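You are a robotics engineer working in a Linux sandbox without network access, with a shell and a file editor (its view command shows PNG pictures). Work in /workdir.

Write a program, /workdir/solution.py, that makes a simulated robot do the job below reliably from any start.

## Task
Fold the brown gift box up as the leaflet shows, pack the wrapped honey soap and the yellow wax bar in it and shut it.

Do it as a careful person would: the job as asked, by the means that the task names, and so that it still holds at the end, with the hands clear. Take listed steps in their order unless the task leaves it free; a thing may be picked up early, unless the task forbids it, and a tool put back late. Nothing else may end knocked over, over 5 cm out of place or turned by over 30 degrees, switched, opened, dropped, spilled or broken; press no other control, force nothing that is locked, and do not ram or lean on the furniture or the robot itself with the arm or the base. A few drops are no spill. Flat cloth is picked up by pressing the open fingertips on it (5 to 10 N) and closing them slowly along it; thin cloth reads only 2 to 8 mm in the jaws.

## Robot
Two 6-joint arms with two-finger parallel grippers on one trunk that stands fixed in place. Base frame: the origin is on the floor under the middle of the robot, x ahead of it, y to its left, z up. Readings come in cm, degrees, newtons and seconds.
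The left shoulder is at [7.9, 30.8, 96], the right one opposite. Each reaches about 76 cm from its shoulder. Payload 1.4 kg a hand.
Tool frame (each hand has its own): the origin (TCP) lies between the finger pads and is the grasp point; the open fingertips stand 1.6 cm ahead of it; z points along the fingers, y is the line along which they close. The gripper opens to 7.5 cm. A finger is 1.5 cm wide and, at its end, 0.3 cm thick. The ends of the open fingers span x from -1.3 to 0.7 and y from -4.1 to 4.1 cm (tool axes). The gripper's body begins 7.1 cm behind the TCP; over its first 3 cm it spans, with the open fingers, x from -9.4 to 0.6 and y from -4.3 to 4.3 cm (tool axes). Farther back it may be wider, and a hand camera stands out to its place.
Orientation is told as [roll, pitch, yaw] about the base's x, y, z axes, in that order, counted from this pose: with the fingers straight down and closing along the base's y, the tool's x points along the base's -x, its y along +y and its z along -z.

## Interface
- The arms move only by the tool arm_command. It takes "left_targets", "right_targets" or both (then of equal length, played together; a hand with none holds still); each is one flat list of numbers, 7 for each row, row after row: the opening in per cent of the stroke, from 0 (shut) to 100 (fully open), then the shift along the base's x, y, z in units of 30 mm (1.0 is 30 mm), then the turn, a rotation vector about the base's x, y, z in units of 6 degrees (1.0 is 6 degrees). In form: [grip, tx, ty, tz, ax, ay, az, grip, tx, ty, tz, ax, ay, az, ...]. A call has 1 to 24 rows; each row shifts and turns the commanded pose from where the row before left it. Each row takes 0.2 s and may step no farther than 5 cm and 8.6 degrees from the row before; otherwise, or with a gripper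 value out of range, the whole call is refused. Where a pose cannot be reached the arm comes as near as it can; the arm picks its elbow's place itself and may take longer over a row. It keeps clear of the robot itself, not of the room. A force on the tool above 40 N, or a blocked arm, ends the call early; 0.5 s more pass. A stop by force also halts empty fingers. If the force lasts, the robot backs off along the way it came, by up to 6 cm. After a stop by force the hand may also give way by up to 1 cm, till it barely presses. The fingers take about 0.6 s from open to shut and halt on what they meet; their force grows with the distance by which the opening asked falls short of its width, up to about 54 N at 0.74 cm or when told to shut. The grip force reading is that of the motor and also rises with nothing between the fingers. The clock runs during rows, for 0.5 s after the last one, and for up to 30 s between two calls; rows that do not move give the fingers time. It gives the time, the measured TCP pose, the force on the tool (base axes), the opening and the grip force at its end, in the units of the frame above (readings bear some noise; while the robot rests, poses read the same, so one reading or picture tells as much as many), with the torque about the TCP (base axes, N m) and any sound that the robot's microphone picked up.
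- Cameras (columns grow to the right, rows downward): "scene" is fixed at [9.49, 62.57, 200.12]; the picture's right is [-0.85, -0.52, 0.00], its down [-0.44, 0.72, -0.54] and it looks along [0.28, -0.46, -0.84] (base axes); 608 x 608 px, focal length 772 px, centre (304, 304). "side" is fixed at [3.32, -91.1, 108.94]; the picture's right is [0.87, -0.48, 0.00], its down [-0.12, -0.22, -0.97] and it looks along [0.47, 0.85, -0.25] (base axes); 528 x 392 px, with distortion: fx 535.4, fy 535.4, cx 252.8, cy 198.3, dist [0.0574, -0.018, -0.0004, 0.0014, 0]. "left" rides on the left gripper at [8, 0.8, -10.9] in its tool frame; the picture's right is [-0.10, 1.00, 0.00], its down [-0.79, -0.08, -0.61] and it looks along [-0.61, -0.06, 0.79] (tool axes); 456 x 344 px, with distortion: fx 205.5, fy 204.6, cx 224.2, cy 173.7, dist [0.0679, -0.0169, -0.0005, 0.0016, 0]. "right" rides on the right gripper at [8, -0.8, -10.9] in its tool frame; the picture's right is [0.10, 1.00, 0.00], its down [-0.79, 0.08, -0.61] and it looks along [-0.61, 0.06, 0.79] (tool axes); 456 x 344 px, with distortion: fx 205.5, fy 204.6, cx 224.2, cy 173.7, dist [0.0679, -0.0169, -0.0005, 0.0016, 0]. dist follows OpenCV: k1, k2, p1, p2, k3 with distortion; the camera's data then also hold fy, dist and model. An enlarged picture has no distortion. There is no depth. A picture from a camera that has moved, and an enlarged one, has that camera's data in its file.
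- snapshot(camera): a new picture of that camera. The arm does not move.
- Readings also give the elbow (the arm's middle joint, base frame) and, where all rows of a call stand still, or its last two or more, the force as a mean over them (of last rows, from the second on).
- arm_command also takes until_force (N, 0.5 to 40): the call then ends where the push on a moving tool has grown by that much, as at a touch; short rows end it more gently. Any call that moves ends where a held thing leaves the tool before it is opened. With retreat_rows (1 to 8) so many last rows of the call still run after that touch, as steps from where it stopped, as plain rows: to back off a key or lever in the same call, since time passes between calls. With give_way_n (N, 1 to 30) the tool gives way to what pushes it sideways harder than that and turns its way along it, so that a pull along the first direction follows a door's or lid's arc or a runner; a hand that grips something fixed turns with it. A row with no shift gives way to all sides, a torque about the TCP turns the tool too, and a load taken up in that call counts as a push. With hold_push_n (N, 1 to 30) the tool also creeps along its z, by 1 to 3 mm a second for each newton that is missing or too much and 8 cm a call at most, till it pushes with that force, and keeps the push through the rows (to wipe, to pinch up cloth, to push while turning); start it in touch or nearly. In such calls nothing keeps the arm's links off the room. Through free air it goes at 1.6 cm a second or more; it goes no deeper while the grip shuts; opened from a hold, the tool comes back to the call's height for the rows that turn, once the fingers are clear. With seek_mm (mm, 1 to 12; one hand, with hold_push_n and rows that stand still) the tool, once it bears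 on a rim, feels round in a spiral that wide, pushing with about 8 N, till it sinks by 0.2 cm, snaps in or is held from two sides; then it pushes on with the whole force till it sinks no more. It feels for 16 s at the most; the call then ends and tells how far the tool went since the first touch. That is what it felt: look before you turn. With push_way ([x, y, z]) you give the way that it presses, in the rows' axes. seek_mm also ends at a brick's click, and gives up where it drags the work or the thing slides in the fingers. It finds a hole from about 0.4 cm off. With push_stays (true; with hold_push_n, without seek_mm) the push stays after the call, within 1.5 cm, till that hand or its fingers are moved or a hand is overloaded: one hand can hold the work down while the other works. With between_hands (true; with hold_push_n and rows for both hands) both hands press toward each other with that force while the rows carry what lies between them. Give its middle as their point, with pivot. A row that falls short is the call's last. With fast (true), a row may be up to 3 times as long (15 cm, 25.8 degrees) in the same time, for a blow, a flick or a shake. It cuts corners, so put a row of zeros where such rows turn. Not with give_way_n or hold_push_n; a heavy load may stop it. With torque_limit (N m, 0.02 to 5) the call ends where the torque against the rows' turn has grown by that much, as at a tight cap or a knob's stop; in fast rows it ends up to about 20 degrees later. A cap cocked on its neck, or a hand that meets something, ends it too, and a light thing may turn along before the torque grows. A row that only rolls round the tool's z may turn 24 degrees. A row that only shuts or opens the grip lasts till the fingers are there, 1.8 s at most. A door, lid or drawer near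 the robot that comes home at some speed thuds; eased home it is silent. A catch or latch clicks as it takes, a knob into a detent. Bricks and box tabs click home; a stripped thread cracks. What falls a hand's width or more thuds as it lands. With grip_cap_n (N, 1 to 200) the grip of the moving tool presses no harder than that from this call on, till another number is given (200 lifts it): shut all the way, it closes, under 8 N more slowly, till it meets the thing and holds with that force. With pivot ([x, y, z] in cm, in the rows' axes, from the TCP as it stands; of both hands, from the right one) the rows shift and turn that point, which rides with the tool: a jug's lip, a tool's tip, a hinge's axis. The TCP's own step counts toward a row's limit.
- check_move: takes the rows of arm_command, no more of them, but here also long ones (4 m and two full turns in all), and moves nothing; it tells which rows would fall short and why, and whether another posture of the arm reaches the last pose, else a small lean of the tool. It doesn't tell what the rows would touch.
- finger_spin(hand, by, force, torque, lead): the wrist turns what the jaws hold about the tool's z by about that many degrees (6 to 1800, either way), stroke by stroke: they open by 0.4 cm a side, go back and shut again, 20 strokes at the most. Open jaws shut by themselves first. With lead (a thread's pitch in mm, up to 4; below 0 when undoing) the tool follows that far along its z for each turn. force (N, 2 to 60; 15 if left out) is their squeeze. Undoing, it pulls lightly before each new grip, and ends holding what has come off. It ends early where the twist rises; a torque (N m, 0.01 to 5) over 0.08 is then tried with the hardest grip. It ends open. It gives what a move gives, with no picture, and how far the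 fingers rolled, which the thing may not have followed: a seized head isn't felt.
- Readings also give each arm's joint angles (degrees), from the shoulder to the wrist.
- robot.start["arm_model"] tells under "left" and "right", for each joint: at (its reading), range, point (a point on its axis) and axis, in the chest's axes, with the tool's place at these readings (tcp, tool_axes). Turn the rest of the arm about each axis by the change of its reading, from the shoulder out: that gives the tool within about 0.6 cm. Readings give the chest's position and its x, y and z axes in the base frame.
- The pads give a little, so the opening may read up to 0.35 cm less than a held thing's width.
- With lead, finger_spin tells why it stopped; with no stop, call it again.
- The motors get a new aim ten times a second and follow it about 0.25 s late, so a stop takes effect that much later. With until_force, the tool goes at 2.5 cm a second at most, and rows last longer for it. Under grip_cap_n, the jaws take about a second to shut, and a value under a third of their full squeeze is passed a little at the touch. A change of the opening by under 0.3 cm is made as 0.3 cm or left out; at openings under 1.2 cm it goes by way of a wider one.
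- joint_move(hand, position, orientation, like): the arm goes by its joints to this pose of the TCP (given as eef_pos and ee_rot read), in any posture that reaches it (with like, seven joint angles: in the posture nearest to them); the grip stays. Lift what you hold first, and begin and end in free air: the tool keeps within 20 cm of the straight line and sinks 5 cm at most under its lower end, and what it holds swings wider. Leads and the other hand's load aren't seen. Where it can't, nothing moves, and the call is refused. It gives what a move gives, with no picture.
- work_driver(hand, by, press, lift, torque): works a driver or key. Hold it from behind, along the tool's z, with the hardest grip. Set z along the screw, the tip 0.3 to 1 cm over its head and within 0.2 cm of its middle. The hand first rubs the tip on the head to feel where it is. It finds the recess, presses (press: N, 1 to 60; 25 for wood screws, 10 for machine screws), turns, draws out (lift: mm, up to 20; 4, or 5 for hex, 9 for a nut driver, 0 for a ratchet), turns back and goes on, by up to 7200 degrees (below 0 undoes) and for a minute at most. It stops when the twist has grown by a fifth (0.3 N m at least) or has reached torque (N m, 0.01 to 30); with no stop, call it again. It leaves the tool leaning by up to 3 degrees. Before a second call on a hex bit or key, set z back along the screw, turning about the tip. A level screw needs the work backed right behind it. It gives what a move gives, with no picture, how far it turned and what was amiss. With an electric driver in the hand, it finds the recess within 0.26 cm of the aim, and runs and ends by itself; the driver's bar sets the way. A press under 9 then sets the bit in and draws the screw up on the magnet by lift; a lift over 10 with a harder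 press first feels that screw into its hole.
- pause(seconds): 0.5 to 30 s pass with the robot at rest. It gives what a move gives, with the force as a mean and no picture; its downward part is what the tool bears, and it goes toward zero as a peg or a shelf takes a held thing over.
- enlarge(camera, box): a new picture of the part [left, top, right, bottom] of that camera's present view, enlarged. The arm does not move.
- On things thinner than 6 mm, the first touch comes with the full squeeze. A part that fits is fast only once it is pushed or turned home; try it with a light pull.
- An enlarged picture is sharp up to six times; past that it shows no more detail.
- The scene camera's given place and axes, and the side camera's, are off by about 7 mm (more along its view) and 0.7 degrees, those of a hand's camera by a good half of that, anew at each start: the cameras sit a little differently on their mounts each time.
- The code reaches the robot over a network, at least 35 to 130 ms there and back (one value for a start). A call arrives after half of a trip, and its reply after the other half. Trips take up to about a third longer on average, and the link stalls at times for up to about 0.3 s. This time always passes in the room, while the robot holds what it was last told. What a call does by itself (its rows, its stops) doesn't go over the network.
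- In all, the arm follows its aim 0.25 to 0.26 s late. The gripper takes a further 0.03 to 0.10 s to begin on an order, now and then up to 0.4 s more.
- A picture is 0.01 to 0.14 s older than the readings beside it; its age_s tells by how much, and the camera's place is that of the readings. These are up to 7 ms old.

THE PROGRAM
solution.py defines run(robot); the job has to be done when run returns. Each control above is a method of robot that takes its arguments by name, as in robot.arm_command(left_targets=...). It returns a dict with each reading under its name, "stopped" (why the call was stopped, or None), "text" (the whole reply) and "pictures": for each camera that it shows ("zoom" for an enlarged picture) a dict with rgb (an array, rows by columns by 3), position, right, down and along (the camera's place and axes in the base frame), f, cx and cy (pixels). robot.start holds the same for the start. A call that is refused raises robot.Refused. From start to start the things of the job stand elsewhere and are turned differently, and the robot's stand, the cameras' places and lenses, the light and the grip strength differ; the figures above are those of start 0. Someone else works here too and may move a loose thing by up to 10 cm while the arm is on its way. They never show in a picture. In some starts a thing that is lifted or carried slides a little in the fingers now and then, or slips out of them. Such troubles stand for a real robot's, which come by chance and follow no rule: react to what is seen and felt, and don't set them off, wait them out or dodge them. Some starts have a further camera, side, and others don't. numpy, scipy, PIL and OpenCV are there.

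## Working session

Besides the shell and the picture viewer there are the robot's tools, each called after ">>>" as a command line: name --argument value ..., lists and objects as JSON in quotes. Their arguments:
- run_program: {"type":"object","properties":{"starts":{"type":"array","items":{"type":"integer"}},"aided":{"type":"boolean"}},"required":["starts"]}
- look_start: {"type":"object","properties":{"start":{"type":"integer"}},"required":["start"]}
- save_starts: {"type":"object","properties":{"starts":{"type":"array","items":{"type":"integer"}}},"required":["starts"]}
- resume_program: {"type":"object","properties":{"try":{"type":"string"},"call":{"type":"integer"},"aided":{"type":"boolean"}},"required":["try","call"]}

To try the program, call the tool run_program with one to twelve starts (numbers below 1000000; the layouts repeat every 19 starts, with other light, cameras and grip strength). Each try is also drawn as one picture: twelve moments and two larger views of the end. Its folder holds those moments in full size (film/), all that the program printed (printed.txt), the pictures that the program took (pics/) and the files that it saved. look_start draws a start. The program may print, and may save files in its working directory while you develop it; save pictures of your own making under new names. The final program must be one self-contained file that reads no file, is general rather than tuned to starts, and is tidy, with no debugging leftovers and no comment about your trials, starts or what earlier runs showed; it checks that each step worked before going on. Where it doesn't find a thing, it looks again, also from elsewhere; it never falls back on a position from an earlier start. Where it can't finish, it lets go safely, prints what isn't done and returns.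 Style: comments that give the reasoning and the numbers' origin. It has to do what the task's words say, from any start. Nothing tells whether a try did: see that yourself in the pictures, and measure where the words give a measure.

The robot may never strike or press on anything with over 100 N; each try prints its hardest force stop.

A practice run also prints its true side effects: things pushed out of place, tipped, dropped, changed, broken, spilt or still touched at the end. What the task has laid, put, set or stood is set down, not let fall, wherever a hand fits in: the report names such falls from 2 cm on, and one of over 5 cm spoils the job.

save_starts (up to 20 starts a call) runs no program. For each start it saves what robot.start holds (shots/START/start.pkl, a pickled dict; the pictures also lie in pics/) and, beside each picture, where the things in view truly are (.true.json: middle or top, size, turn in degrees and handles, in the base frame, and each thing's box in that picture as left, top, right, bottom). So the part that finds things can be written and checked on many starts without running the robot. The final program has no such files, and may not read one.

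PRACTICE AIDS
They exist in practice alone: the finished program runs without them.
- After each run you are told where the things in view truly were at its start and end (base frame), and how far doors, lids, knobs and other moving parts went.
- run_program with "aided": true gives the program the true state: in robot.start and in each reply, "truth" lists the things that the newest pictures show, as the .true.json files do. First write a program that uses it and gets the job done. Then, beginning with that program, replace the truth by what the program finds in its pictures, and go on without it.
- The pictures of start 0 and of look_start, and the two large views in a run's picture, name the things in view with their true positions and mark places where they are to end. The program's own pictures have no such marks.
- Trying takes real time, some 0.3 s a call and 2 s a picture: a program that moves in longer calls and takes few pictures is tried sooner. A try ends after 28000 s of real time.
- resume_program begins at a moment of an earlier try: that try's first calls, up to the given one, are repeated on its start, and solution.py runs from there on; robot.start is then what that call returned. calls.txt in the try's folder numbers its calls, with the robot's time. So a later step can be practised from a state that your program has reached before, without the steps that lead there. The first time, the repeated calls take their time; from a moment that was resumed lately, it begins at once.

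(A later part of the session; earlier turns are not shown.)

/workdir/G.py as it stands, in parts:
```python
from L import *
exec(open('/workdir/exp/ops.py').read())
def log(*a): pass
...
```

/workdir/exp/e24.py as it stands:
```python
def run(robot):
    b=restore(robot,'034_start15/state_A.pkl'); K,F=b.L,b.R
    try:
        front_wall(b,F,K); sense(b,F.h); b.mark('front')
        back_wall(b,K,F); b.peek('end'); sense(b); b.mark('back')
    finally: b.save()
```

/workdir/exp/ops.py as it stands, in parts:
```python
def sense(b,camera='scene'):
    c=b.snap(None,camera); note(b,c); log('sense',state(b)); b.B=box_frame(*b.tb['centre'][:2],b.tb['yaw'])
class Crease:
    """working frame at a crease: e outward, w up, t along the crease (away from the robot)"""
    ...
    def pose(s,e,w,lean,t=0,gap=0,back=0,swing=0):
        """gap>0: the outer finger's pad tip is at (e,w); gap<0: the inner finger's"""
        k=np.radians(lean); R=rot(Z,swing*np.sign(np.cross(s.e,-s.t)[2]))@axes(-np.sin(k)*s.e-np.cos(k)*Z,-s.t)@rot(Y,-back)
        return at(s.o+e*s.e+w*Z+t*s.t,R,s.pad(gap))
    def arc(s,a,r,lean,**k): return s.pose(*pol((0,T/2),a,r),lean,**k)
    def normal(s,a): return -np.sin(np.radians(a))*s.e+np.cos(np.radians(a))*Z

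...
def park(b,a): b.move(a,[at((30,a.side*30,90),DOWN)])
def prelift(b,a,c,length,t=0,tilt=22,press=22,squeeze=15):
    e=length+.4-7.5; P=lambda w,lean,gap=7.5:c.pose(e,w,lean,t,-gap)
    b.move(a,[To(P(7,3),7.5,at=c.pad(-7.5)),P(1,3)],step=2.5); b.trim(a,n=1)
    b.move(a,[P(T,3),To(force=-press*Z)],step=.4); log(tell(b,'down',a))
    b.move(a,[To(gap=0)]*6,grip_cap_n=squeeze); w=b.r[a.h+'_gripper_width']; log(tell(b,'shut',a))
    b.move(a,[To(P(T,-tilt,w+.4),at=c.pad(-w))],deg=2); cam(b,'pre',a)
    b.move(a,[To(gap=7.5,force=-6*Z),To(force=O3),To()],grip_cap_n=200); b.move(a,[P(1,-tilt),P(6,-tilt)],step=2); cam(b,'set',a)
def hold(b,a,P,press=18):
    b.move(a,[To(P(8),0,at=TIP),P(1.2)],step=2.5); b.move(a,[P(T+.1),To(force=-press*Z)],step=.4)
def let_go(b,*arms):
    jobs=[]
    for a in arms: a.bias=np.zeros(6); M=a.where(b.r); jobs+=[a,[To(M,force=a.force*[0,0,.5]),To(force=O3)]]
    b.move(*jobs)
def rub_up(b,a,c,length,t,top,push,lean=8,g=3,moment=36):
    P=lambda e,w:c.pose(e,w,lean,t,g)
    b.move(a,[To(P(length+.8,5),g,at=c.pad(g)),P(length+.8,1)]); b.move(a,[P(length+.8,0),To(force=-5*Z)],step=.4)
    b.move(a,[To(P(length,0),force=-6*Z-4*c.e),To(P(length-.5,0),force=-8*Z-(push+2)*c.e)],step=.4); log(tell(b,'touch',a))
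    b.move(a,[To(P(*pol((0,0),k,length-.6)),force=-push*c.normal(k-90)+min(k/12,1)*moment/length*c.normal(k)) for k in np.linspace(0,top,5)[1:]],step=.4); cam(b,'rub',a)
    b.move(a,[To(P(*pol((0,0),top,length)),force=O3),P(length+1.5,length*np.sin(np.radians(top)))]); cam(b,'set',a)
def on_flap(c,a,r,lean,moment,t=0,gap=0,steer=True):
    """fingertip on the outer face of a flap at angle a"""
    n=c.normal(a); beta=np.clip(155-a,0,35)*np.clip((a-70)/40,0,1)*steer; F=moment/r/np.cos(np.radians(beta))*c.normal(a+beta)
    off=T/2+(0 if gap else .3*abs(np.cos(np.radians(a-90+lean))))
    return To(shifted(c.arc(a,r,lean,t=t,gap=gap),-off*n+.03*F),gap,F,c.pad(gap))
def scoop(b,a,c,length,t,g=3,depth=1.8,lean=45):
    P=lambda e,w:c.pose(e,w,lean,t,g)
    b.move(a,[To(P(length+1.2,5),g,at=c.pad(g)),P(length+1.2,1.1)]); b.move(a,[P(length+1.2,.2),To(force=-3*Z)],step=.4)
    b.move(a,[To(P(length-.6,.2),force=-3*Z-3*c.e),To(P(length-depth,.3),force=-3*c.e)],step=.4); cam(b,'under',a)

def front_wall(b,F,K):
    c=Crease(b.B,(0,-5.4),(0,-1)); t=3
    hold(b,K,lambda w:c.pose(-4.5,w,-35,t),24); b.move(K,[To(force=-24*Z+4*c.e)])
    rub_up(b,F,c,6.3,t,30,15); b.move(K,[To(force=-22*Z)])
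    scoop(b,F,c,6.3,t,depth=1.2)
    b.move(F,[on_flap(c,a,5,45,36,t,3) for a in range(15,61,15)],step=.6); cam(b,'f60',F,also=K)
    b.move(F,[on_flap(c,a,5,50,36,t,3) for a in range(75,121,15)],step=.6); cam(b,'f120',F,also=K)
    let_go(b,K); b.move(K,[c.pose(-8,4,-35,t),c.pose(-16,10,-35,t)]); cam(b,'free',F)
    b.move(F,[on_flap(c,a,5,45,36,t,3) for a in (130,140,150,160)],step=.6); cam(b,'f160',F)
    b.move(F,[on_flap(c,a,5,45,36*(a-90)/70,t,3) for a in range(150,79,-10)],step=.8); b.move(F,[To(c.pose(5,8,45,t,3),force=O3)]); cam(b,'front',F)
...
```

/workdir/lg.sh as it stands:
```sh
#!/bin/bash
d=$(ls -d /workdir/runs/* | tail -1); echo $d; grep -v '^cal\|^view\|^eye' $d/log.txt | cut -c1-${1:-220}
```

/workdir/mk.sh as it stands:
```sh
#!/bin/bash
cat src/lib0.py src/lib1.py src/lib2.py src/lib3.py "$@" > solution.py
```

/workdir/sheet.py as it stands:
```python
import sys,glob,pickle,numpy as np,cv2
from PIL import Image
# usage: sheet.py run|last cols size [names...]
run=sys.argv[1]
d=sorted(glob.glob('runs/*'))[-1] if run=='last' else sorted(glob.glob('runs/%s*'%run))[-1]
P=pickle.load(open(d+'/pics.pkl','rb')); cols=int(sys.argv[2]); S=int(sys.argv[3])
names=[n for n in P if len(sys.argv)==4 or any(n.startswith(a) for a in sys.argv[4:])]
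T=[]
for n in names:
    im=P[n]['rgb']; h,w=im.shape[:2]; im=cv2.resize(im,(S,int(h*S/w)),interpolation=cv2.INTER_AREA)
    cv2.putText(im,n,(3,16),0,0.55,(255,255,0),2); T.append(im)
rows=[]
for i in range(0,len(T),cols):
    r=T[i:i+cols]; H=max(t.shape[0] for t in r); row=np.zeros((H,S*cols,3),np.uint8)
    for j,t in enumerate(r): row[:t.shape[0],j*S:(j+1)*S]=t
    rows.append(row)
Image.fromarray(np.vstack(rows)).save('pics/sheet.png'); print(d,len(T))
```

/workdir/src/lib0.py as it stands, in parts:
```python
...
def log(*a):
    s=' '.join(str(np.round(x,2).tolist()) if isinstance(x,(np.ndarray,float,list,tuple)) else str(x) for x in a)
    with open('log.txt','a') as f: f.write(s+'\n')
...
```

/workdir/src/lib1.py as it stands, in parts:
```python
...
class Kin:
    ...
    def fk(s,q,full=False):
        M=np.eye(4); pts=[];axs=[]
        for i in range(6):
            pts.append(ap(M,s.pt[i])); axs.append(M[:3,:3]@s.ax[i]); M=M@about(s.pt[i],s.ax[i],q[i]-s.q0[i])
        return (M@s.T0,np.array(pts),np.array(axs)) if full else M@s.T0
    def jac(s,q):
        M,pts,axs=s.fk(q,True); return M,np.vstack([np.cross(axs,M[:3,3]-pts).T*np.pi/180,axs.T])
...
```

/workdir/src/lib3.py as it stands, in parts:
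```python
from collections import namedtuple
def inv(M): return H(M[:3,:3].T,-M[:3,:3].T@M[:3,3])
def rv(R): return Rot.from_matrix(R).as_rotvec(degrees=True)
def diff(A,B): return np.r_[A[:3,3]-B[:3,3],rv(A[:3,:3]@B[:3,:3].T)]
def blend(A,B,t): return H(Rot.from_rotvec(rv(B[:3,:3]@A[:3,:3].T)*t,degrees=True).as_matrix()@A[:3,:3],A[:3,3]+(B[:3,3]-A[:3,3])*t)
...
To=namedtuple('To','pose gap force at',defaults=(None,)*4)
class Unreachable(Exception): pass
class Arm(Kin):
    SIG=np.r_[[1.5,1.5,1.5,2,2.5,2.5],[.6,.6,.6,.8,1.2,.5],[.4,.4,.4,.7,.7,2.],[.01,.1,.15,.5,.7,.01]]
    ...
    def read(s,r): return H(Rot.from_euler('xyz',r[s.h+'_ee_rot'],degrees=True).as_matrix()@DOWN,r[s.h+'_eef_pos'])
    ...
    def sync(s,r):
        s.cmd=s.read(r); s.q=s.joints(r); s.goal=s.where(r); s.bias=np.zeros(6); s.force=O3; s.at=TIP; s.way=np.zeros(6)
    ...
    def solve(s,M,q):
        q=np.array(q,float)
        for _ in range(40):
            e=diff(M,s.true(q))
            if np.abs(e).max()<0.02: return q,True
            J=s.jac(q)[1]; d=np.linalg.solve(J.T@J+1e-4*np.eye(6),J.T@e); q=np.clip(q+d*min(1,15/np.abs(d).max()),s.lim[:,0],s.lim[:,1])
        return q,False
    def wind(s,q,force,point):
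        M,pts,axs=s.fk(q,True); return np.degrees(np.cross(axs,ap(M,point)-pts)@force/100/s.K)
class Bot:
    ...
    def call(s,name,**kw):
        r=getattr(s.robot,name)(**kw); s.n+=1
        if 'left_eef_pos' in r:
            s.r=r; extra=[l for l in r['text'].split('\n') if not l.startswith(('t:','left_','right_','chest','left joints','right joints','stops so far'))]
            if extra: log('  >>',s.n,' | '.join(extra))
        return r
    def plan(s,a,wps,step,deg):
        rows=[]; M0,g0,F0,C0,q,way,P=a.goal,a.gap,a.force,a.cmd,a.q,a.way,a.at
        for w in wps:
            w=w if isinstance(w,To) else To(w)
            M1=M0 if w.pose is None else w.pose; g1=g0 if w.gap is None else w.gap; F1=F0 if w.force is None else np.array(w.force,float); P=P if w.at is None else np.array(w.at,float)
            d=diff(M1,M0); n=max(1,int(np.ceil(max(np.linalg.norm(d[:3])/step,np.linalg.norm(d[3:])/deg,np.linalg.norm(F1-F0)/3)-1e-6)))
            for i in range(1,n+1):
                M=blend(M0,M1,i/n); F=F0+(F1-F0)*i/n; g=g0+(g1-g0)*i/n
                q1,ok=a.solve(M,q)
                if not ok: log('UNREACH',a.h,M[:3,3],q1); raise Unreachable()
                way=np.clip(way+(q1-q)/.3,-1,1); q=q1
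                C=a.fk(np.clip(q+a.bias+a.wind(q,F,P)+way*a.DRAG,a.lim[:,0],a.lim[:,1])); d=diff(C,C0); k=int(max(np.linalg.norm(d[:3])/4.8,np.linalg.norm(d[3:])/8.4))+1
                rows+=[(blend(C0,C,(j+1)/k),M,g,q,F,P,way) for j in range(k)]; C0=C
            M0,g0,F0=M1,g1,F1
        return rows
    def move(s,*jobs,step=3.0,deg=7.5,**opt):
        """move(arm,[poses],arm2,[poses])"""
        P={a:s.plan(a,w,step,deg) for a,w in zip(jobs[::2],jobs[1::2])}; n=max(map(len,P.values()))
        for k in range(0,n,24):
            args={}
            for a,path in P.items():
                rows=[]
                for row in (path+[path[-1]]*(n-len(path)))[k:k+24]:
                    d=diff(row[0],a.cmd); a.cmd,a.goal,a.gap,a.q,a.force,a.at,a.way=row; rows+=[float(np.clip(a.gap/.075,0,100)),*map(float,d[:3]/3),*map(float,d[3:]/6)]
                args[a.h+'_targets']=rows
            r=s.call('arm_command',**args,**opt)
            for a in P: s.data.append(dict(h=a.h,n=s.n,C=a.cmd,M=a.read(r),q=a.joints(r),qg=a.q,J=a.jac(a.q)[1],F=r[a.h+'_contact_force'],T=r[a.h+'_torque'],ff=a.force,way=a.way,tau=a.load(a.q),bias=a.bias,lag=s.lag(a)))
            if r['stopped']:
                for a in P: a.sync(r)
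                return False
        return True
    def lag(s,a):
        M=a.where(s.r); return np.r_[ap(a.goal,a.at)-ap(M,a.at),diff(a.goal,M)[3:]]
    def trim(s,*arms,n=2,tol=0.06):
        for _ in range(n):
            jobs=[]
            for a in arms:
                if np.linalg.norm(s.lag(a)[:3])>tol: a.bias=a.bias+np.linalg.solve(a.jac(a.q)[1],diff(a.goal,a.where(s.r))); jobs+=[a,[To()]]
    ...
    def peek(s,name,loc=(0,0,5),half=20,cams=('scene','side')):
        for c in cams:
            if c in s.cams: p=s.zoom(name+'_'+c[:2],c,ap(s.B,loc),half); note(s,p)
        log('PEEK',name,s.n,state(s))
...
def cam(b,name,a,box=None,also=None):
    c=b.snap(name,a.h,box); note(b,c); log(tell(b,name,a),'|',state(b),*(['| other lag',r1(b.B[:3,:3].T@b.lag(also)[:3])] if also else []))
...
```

```bash
cd /workdir && ./lg.sh; python3 sheet.py last 4 330 slid_ b118_ b160_ end_
```

```text
/workdir/runs/038_start15
touch r65 tip 2.7 -10.7 -0.2 lag 0.3 -0.5 0.2 (2) F -5 -19 7 w 3.14
rub r67 tip 2.8 -10.2 2.5 lag 0.2 -0.2 0.4 (1) F 1 -16 1 w 3.14 | front=24 | box 0.0 0.0 0.0
set r69 tip 3.0 -13.1 3.2 lag 0.0 -0.1 -0.1 (1) F 3 3 0 w 3.00 | front=6 | box 0.0 0.0 0.0
under r74 tip 2.6 -10.5 0.2 lag 0.4 -0.0 0.1 (1) F 3 -3 -3 w 3.04 | front=11 | box 0.0 0.0 0.0
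f60 r76 tip 2.7 -6.9 4.9 lag 0.3 -0.9 -0.4 (3) F 0 -3 -3 w 3.04 | front=70 | box 0.0 0.0 0.0 | other lag 0.6 -0.5 0.5
f120 r78 tip 2.1 -4.7 2.5 lag 0.9 1.8 1.8 (5) F -3 -8 8 w 3.04 | front=97 | box 0.0 0.0 0.0 | other lag 0.6 -0.5 0.5
  >> 79 stopped in row 8 (right hand): the held thing left the tool; the commanded pose is now the measured one
free r81 tip 2.0 -4.7 2.1 lag 1.0 1.7 2.2 (7) F -1 -0 0 w 3.00 | front=54 | box -0.0 2.1 -1.0
f160 r83 tip 2.3 -2.4 0.2 lag 0.7 1.7 1.5 (5) F -3 -1 1 w 3.00 | front=52 | box 0.2 3.8 1.0
front r86 tip 2.8 -11.1 8.3 lag 0.2 0.7 -0.3 (1) F -1 1 -2 w 3.00 |  | box 0.4 4.2 2.0
sense  | box 0.4 4.2 2.0
MARK front call 87
down l90 tip 0.1 21.1 0.1 lag -0.1 -0.2 0.2 (2) F -1 -4 23 w 7.46
  >> 91 stopped in row 1 (left hand): the force on the tool passed its limit at 40 N (the readings are from after the stop); the commanded pose is now the measured one
shut l91 tip -0.1 24.5 0.3 lag 0.0 0.0 0.0 (0) F 1 -0 -0 w 6.90
pre l93 tip 0.3 21.6 -0.1 lag -0.3 -0.5 0.5 (1) F -2 2 0 w 2.11 |  | box 0.0 0.3 0.0
set l96 tip 0.3 21.8 5.7 lag -0.3 -0.7 0.4 (2) F -0 1 -2 w 7.49 |  | box -0.0 -0.1 0.0
sense  | box -0.0 -0.1 0.0
under l104 tip 0.4 27.9 0.2 lag -0.4 -1.2 0.1 (2) F 1 10 2 w 0.00 |  | box 0.0 0.0 0.0
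b80 l107 tip 0.3 9.0 18.8 lag -0.3 -0.3 0.1 (0) F 2 2 0 w 0.00 |  | box 0.0 0.0 0.0 | other lag 0.5 1.3 0.6
slid l109 tip -0.0 6.0 6.3 lag 0.0 0.6 -1.0 (3) F 0 1 3 w 0.00 |  | box 0.0 0.0 0.0 | other lag 0.5 1.3 0.6
PEEK slid 111  | box 0.0 0.0 0.0
b118 l113 tip -0.2 4.2 2.5 lag 0.2 -1.2 2.2 (5) F -0 -1 -2 w 0.00 |  | box 0.0 0.0 0.0 | other lag 0.5 1.3 0.6
PEEK b118 115  | box 0.0 0.0 0.0
free l118 tip -0.2 4.1 2.5 lag 0.2 -1.2 2.2 (5) F -1 1 -1 w 0.00 |  | box 0.0 0.0 0.0
b135 l120 tip -0.1 2.7 2.2 lag 0.1 -1.0 1.6 (4) F -2 1 1 w 0.00 |  | box 0.0 0.0 0.0
b150 l122 tip -0.2 1.9 1.0 lag 0.2 -1.1 1.7 (4) F -1 1 -0 w 0.00 |  | box 0.0 0.0 0.0
b160 l124 tip -0.5 1.8 0.2 lag 0.5 -1.5 1.6 (4) F -2 5 9 w 0.00 |  | box 0.0 0.0 0.0
PEEK b160 126  | box 0.0 0.0 0.0
back l129 tip 0.2 13.8 9.8 lag -0.2 -0.4 0.2 (1) F -0 -1 -0 w 0.00 |  | box 0.0 0.0 0.0
PEEK end 131  | box 0.0 0.0 0.0
sense  | box 0.0 0.0 0.0
MARK back call 132
runs/038_start15 8
```

```bash
cd /workdir
python3 - <<'EOF'
s=open('src/lib3.py').read(); a=s.index('    def plan(s'); b=s.index('    def lag(s')
s=s[:a]+'''    def plan(s,a,wps,step,deg):
        rows=[]; M0,g0,F0,q,way,P=a.goal,a.gap,a.force,a.q,a.way,a.at
        for w in wps:
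            w=w if isinstance(w,To) else To(w)
            M1=M0 if w.pose is None else w.pose; g1=g0 if w.gap is None else w.gap; F1=F0 if w.force is None else np.array(w.force,float); P=P if w.at is None else np.array(w.at,float)
            d=diff(M1,M0); n=max(1,int(np.ceil(max(np.linalg.norm(d[:3])/step,np.linalg.norm(d[3:])/deg,np.linalg.norm(F1-F0)/3)-1e-6)))
            for i in range(1,n+1):
                M=blend(M0,M1,i/n); F=F0+(F1-F0)*i/n; g=g0+(g1-g0)*i/n
                q1,ok=a.solve(M,q)
                if not ok: log('UNREACH',a.h,M[:3,3],q1); raise Unreachable()
                way=np.clip(way+(q1-q)/.3,-1,1); q=q1
                rows.append((a.fk(np.clip(q+a.bias+a.wind(q,F,P)+way*a.DRAG,a.lim[:,0],a.lim[:,1])),M,g,q,F,P,way))
            M0,g0,F0=M1,g1,F1
        return rows
    def move(s,*jobs,step=3.0,deg=7.5,**opt):
        """move(arm,[poses],arm2,[poses])"""
        now=lambda a:(a.cmd,a.goal,a.gap,a.q,a.force,a.at,a.way)
        P={a:s.plan(a,w,step,deg) for a,w in zip(jobs[::2],jobs[1::2])}; n=max(map(len,P.values()))
        P={a:p+p[-1:]*(n-len(p)) for a,p in P.items()}; i=0; again=0
        while i<n:
            args={a.h+'_targets':[] for a in P}; sent=[]
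            while i<n and len(sent)<24:
                D={a:diff(P[a][i][0],a.cmd) for a in P}; k=int(max(max(np.linalg.norm(d[:3])/4.8,np.linalg.norm(d[3:])/8.4) for d in D.values()))+1
                for a,d in D.items():
                    C=blend(a.cmd,P[a][i][0],1/k); _,a.goal,a.gap,a.q,a.force,a.at,a.way=P[a][i]; a.cmd=C
                    args[a.h+'_targets']+=[float(np.clip(a.gap/.075,0,100)),*map(float,d[:3]/k/3),*map(float,d[3:]/k/6)]
                sent.append(i); i+=k==1
            r=s.call('arm_command',**args,**opt)
            if r['stopped'] and 'left the tool' in r['text'] and again<4:
                again+=1; i=sent[min(int(re.search(r'in row (\\d+)',r['text']).group(1)),len(sent))-1]
                for a in (s.L,s.R):
                    if a not in P: P[a]=[now(a)]*n
                    a.cmd=a.read(r)
            elif r['stopped']:
                for a in (s.L,s.R): a.sync(r)
                raise Stopped(r['stopped'])
'''+s[b:]
s=s.replace('class Unreachable(Exception): pass','class Unreachable(Exception): pass\nclass Stopped(Exception): pass').replace('from collections import namedtuple','from collections import namedtuple\nimport re')
open('src/lib3.py','w').write(s)
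s=open('exp/ops.py').read()
s=s.replace("press=22,squeeze=15","press=19,squeeze=14").replace("b.move(a,[To(gap=0)]*6,grip_cap_n=squeeze)","b.move(a,[To(gap=g) for g in (7.1,6.7,6.3,5.5,0,0,0)],grip_cap_n=squeeze)")
s=s.replace("beta=np.clip(155-a,0,35)*np.clip((a-70)/40,0,1)*steer","beta=np.clip(155-a,0,22)*np.clip((a-90)/30,0,1)*steer")
a=s.index('def front_wall')
s=s[:a]+'''def steer(b,a,gain=.7):
    a.bias=a.bias+gain*np.linalg.solve(a.jac(a.q)[1],np.r_[b.lag(a)[:3],0,0,0])
def sweep(b,a,wps,name,also=None,each=2):
    for i in range(0,len(wps),each):
        b.move(a,wps[i:i+each],step=.6); steer(b,a)
        if name: cam(b,name+str(i),a,also=also)
def front_wall(b,F,K):
    c=Crease(b.B,(0,-5.4),(0,-1)); t=3
    hold(b,K,lambda w:c.pose(-5.5,w,-40,t),24); b.move(K,[To(force=-24*Z+4*c.e)])
    rub_up(b,F,c,6.6,t,32,15,lean=5,g=0); b.move(K,[To(force=-20*Z)])
    scoop(b,F,c,6.3,t,g=0,depth=1.2)
    sweep(b,F,[on_flap(c,a,5,50,24,t) for a in range(20,126,15)],'f',K)
    let_go(b,K); b.move(K,[c.pose(-8,3,-40,t),c.pose(-16,10,-40,t)]); cam(b,'free',F)
    sweep(b,F,[on_flap(c,a,5,40,24,t) for a in (135,145,155,160)],'g')
    F.bias*=0; b.move(F,[on_flap(c,a,5,45,24*(a-90)/70,t) for a in range(150,79,-10)],step=.8); b.move(F,[To(c.pose(5,8,45,t),force=O3)]); cam(b,'front',F)
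def back_wall(b,K,F):
    prelift(b,K,Crease(b.B,(0,22.16),(0,1)),5.78,0); sense(b,K.h); k=Crease(b.B,(0,5.4),(0,1))
    b.move(F,[To(k.pose(-8,12,-22),0)]); hold(b,F,lambda w:k.pose(-6.8,w,-22),18)
    scoop(b,K,k,22.54,0,g=0,depth=1.2)
    b.move(K,[To(k.arc(a,r,l),force=1.3*k.normal(a)) for a,r,l in ((8,20.5,55),(20,19.8,62),(35,19.5,62),(50,19.5,62),(65,19.5,62),(80,19,62))],step=1.2); cam(b,'b80',K,also=F)
    b.move(K,[on_flap(k,a,r,62,24,steer=False) for a,r in ((80,15),(78,10),(78,7),(78,5.3))],step=1); cam(b,'slid',K,also=F); b.peek('slid')
    sweep(b,K,[on_flap(k,a,5.3,l,24) for a,l in ((85,60),(95,60),(107,55),(118,50))],'b',F); b.peek('b118')
    let_go(b,F); b.move(F,[k.pose(-9.3,7.5,-22),k.pose(-24,10,-30)]); cam(b,'free',K)
    sweep(b,K,[on_flap(k,a,5.3,40,24+25*(a>150)) for a in (128,138,145,150,155,160)],'c')
    b.peek('b160'); K.bias*=0
    b.move(K,[on_flap(k,a,5.3,np.interp(a,(90,150),(55,35)),24*(a-90)/70) for a in range(150,79,-10)],step=.8); b.move(K,[To(k.pose(8,10,50),force=O3)]); cam(b,'back',K)
'''
open('exp/ops.py','w').write(s)
EOF
./mk.sh exp/ops.py exp/e24.py
```

```text
(no output)
```

>>> resume_program --try "034_start15" --call 59 --aided true

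```text
start 15: the program crashed; ended at 110 s after 14 calls; force stops 1, the hardest at 40 N; side effects: none; picture: runs/039_start15/film.png
truly, at the start (base frame, cm): brown gift box middle [33.4, -0.6, 74.1], turned -14.0 degrees; wrapped honey soap middle [45.7, 46.3, 75.0], turned 114.0 degrees; brown gift box inside top [33.5, -0.2, 74.3], turned -14.0 degrees; yellow wax bar middle [31.9, -22.1, 74.8], turned -24.0 degrees; brown gift box front wall middle [31.4, -8.9, 74.1], turned to 0.0 degrees (shut 90.0, open 0.0); brown gift box right front ear middle [42.5, -11.4, 74.1], turned to -0.0 degrees (shut 90.0, open 0.0); brown gift box left front ear middle [20.3, -6.1, 74.1], turned to -0.0 degrees (shut 90.0, open 0.0); brown gift box tuck flap middle [39.2, 23.7, 74.1], turned to -0.0 degrees (shut 90.0, open 0.0); brown gift box left lid wing middle [27.1, 18.3, 74.1], turned to 0.0 degrees (shut 90.0, open 0.0); brown gift box lid middle [37.3, 15.9, 74.1], turned to -0.0 degrees (shut 90.0, open 0.0); brown gift box right outer wall middle [45.5, -3.5, 74.1], turned to -0.0 degrees (shut 90.0, open 0.0); brown gift box left outer wall middle [21.2, 2.3, 74.1], turned to -0.0 degrees (shut 90.0, open 0.0); brown gift box back wall middle [35.4, 7.7, 74.1], turned to -0.0 degrees (shut 90.0, open 0.0); brown gift box left back ear middle [24.3, 10.2, 74.1], turned to 0.0 degrees (shut 90.0, open 0.0); brown gift box right wall top middle [48.9, -4.3, 74.1], turned to 0.0 degrees (shut 90.0, open 0.0); brown gift box right lid wing middle [47.6, 13.4, 74.1], turned to 0.0 degrees (shut 90.0, open 0.0)
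truly, at the end (base frame, cm): brown gift box middle [33.3, -0.2, 74.2], turned 5.0 degrees; wrapped honey soap middle [45.7, 46.3, 75.0], turned 114.0 degrees; brown gift box inside top [33.3, 0.2, 74.3], turned 5.0 degrees; yellow wax bar middle [31.9, -22.1, 74.8], turned -24.0 degrees; brown gift box front wall middle [34.0, -8.6, 74.7], turned to 10.2 degrees (shut 90.0, open 0.0); brown gift box back wall middle [32.6, 8.4, 74.2], turned to 0.0 degrees (shut 90.0, open 0.0); brown gift box right front ear middle [45.4, -7.6, 74.7], turned to 0.1 degrees (shut 90.0, open 0.0); brown gift box right outer wall middle [45.8, 0.8, 74.2], turned to 0.1 degrees (shut 90.0, open 0.0); brown gift box right back ear middle [44.0, 9.1, 74.2], turned to 0.2 degrees (shut 90.0, open 0.0); brown gift box right wall top middle [49.3, 1.1, 74.2], turned to 0.0 degrees (shut 90.0, open 0.0); brown gift box left front ear middle [22.7, -9.4, 74.7], turned to 0.1 degrees (shut 90.0, open 0.0); brown gift box left outer wall middle [20.9, -1.2, 74.2], turned to 0.0 degrees (shut 90.0, open 0.0); brown gift box left back ear middle [21.3, 7.3, 74.2], turned to 0.2 degrees (shut 90.0, open 0.0); brown gift box lid middle [32.0, 16.7, 74.2], turned to -0.0 degrees (shut 90.0, open 0.0); brown gift box right inner wall middle [52.7, 1.4, 74.2], turned to 0.0 degrees (shut 90.0, open 0.0); brown gift box right lid wing middle [42.4, 17.6, 74.2], turned to 0.1 degrees (shut 90.0, open 0.0)
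truly, parts that move: brown gift box front wall turns from 90 (shut) to 0 (open) degrees: 0 at the start, 0 to 31.6 on the way, 10.2 at the end; brown gift box right front ear turns from 90 (shut) to 0 (open) degrees: -0 at the start, -0 to 0.1 on the way, 0.1 at the end; brown gift box left front ear turns from 90 (shut) to 0 (open) degrees: -0 at the start, -0 to 0.1 on the way, 0.1 at the end; brown gift box tuck flap turns from 90 (shut) to 0 (open) degrees: -0 at the start, -0 to -0 on the way, 0 at the end; brown gift box left lid wing turns from 90 (shut) to 0 (open) degrees: 0 at the start, 0 to 0.1 on the way, 0.1 at the end; brown gift box lid turns from 90 (shut) to 0 (open) degrees: -0 at the start, -0 to -0 on the way, -0 at the end; brown gift box right outer wall turns from 90 (shut) to 0 (open) degrees: -0 at the start, -0 to 0.1 on the way, 0.1 at the end; brown gift box left outer wall turns from 90 (shut) to 0 (open) degrees: -0 at the start, -0 to -0 on the way, 0 at the end
Traceback (most recent call last):
  File "solution.py", line 425, in run
    front_wall(b,F,K); sense(b,F.h); b.mark('front')
    ~~~~~~~~~~^^^^^^^
  File "solution.py", line 406, in front_wall
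    scoop(b,F,c,6.3,t,g=0,depth=1.2)
    ~~~~~^^^^^^^^^^^^^^^^^^^^^^^^^^^
  File "solution.py", line 394, in scoop
    b.move(a,[To(P(length-.6,.2),force=-3*Z-3*c.e),To(P(length-depth,.3),force=-3*c.e)],step=.4); cam(b,'under',a)
    ~~~~~~^^^^^^^^^^^^^^^^^^^^^^^^^^^^^^^^^^^^^^^^^^^^^^^^^^^^^^^^^^^^^^^^^^^^^^^^^^^^^^^^^^^^^^
  File "solution.py", line 252, in move
    raise Stopped(r['stopped'])
<run_path>.Stopped: stopped in row 5 (right hand): the force on the tool passed its limit at 40 N (the readings are from after the stop); the commanded pose is now the measured one
```

```bash
cd /workdir && ./lg.sh; python3 sheet.py last 4 330 slid_ b118_ b160_ end_
```

```text
/workdir/runs/039_start15
touch r65 tip 2.8 -11.0 -0.2 lag 0.2 -0.5 0.2 (2) F -0 -17 6 w 0.00
rub r67 tip 2.8 -10.1 3.1 lag 0.2 -0.4 0.0 (1) F 3 -13 2 w 0.00 | front=32 | box 0.0 0.0 0.0
set r69 tip 2.8 -13.5 3.3 lag 0.2 0.0 0.2 (1) F 4 2 -2 w 0.00 | front=10 | box 0.0 0.0 0.0
  >> 73 stopped in row 5 (right hand): the force on the tool passed its limit at 40 N (the readings are from after the stop); the commanded pose is now the measured oneTraceback (most recent call last):
  File "/workdir/sheet.py", line 17, in <module>
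    Image.fromarray(np.vstack(rows)).save('pics/sheet.png'); print(d,len(T))
                    ~~~~~~~~~^^^^^^
    return _nx.concatenate(arrs, 0, dtype=dtype, casting=casting)
           ~~~~~~~~~~~~~~~^^^^^^^^^^^^^^^^^^^^^^^^^^^^^^^^^^^^^^^
ValueError: need at least one array to concatenate
```

```bash
cd /workdir && wc -l src/*.py exp/ops.py && cat src/lib0.py src/lib1.py
```

```text
   20 src/lib0.py
   73 src/lib1.py
   69 src/lib2.py
  157 src/lib3.py
  102 exp/ops.py
  421 total
import numpy as np, cv2, pickle, time
from scipy.spatial.transform import Rotation as Rot
DOWN = np.diag([-1.0, 1.0, -1.0])
X,Y,Z=np.eye(3)
def rot(axis,deg):
    a=np.asarray(axis,float); return Rot.from_rotvec(a/np.linalg.norm(a)*np.radians(deg)).as_matrix()
def unit(v):
    v=np.asarray(v,float); return v/np.linalg.norm(v)
def axes(z,x):
    z=unit(z); x=np.asarray(x,float); x=unit(x-z*(x@z)); return np.stack([x,np.cross(z,x),z],1)
LOG=[]
def log(*a):
    s=' '.join(str(np.round(x,2).tolist()) if isinstance(x,(np.ndarray,float,list,tuple)) else str(x) for x in a)
    with open('log.txt','a') as f: f.write(s+'\n')
def proj(c,P):
    d=P-c['position']; z=d@c['along']; x=d@c['right']/z; y=d@c['down']/z
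    if 'dist' in c:
        k1,k2,p1,p2,k3=c['dist']; r2=x*x+y*y; k=1+r2*(k1+r2*(k2+r2*k3))
        x,y=x*k+2*p1*x*y+p2*(r2+2*x*x),y*k+p1*(r2+2*y*y)+2*p2*x*y
    return np.stack([c['cx']+c['f']*x,c['cy']+c.get('fy',c['f'])*y],-1)
TABLE=74.0; T=0.28
def _m(p): return [(-u,v) for u,v in p]
def _sym(p): return p+_m(p)[::-1]
PANELS={'base':(None,None,None,_sym([(9.33,-5.4),(9.33,5.4)])),
 'front':('base',(0,-5.4),(-1,0),_sym([(0.01,-10.63),(0.55,-10.78),(0.98,-11.2),(1.09,-11.71),(9.05,-11.71),(9.05,-5.4)])),
 'back':('base',(0,5.4),(1,0),_sym([(9.05,5.4),(9.05,11.75)])),
 'lid':('back',(0,11.69),(1,0),_sym([(8.3,11.69),(8.3,22.25)])),
 'tuck':('lid',(0,22.16),(1,0),_sym([(7.77,22.16),(7.77,25.78),(7.62,26.55),(7.05,27.35),(6.42,27.76),(5.55,27.94)]))}
for sd,s in (('R',1),('L',-1)):
    f=(lambda p:p) if s>0 else _m
    ear=[(9.0,5.77),(13.65,5.77),(14.02,6.17),(14.02,9.94),(11.48,11.37),(9.0,11.53)]
    PANELS['fear'+sd]=('front',(9*s,0),(0,-s),f([(u,-v) for u,v in ear]))
    PANELS['bear'+sd]=('back',(9*s,0),(0,-s),f(ear))
    PANELS['outer'+sd]=('base',(9.33*s,0),(0,-s),f([(9.33,-5.42),(9.95,-5.56),(15.72,-5.56),(15.72,5.56),(9.95,5.56),(9.33,5.42)]))
    PANELS['top'+sd]=('outer'+sd,(15.63*s,0),(0,-s),f([(15.63,-5.12),(16.31,-5.1),(16.31,5.1),(15.63,5.12)]))
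    PANELS['inner'+sd]=('top'+sd,(16.31*s,0),(0,-s),f([(16.31,-5.1),(22.48,-4.82),(22.48,-3.93),(22.78,-3.68),(22.78,-2.0),(22.48,-1.78),(22.48,1.78),(22.78,2.0),(22.78,3.68),(22.48,3.93),(22.48,4.82),(16.31,5.1)]))
    PANELS['wing'+sd]=('lid',(8.17*s,0),(0,-s),f([(8.17,12.05),(9.12,12.16),(9.98,12.5),(10.92,13.12),(11.85,14.0),(12.82,15.2),(13.63,16.46),(13.63,19.66),(8.17,21.66)]))
def H(R=np.eye(3),p=(0,0,0)):
    M=np.eye(4); M[:3,:3]=R; M[:3,3]=p; return M
def ap(M,P): return np.asarray(P,float)@M[:3,:3].T+M[:3,3]
def rodr(a,deg):
    t=np.radians(deg); K=np.array([[0,-a[2],a[1]],[a[2],0,-a[0]],[-a[1],a[0],0]]); return np.eye(3)+np.sin(t)*K+(1-np.cos(t))*K@K
def about(p,a,deg):
    R=rodr(a,deg); return H(R,p-R@p)
def box_frame(x,y,yaw): return H(rodr(Z,yaw),(x,y,TABLE))
def fold(ang):
    M={}
    for n,(par,p,a,_) in PANELS.items():
        M[n]=np.eye(4) if par is None else M[par]@about(np.array([*p,T/2]),np.array([*a,0.]),ang.get(n,0.))
    return M
def poly3(n,w): 
    p=np.array(PANELS[n][3]); return np.c_[p,np.full(len(p),w)]
def cam_pose(c): return H(np.stack([c['right'],c['down'],c['along']],1),c['position'])
def ortho(M):
    u,_,vt=np.linalg.svd(M[:3,:3]); return H(u@vt,M[:3,3])
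def projM(c,M,P):
    d=(P-M[:3,3])@M[:3,:3]; z=np.maximum(d[...,2],0.5); x=d[...,0]/z; y=d[...,1]/z
    if 'dist' in c:
        k1,k2,p1,p2,k3=c['dist']; r2=np.minimum(x*x+y*y,2.6); k=1+r2*(k1+r2*(k2+r2*k3))
        x,y=x*k+2*p1*x*y+p2*(r2+2*x*x),y*k+p1*(r2+2*y*y)+2*p2*x*y
    return np.stack([c['cx']+c['f']*x,c['cy']+c.get('fy',c['f'])*y],-1)
def dens(P,step=0.7):
    out=[]
    for a,b in zip(P,np.roll(P,-1,0)):
        n=max(1,int(np.linalg.norm(b-a)/step)); out+=[a+(b-a)*i/n for i in range(n)]
    return np.array(out)
def overlay(c,M,B,ang,scale=1,col=(255,0,255)):
    im=cv2.resize(c['rgb'],None,fx=scale,fy=scale,interpolation=cv2.INTER_CUBIC); F=fold(ang)
    for n in PANELS:
        q=projM(c,M,ap(B@F[n],dens(poly3(n,T))))*scale-0.5
        cv2.polylines(im,[np.round(np.clip(q,-3e3,3e3)*16).astype(np.int32)],True,col,1,cv2.LINE_AA,4)
    return im
class Kin:
    def __init__(s,start,h):
        m=start['arm_model'][h]; k=[0,1,3,4,5,6]; c=np.array(start['chest position'])
        s.q0=np.array(m['at'])[k]; s.pt=np.array(m['point'])[k]+c; s.ax=np.array([unit(m['axis'][i]) for i in k]); s.lim=np.array(m['range'])[k]
        s.T0=ortho(H(np.array(m['tool_axes']).T,np.array(m['tcp'])+c))
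    def fk(s,q,full=False):
        M=np.eye(4); pts=[];axs=[]
        for i in range(6):
            pts.append(ap(M,s.pt[i])); axs.append(M[:3,:3]@s.ax[i]); M=M@about(s.pt[i],s.ax[i],q[i]-s.q0[i])
        return (M@s.T0,np.array(pts),np.array(axs)) if full else M@s.T0
    def jac(s,q):
        M,pts,axs=s.fk(q,True); return M,np.vstack([np.cross(axs,M[:3,3]-pts).T*np.pi/180,axs.T])
    def ik(s,p,R,q):
        q=np.array(q,float)
        for _ in range(60):
            M,J=s.jac(q); e=np.r_[p-M[:3,3],Rot.from_matrix(R@M[:3,:3].T).as_rotvec(degrees=True)]
            if np.abs(e).max()<0.02: return q,True
            d=np.linalg.solve(J.T@J+1e-4*np.eye(6),J.T@e); q=np.clip(q+d*min(1,15/np.abs(d).max()),s.lim[:,0],s.lim[:,1])
        return q,False
def truth_box(tr):
    b=[t for t in tr if t['name']=='brown gift box'][0]; return b['centre'][0],b['centre'][1],b['yaw']
```

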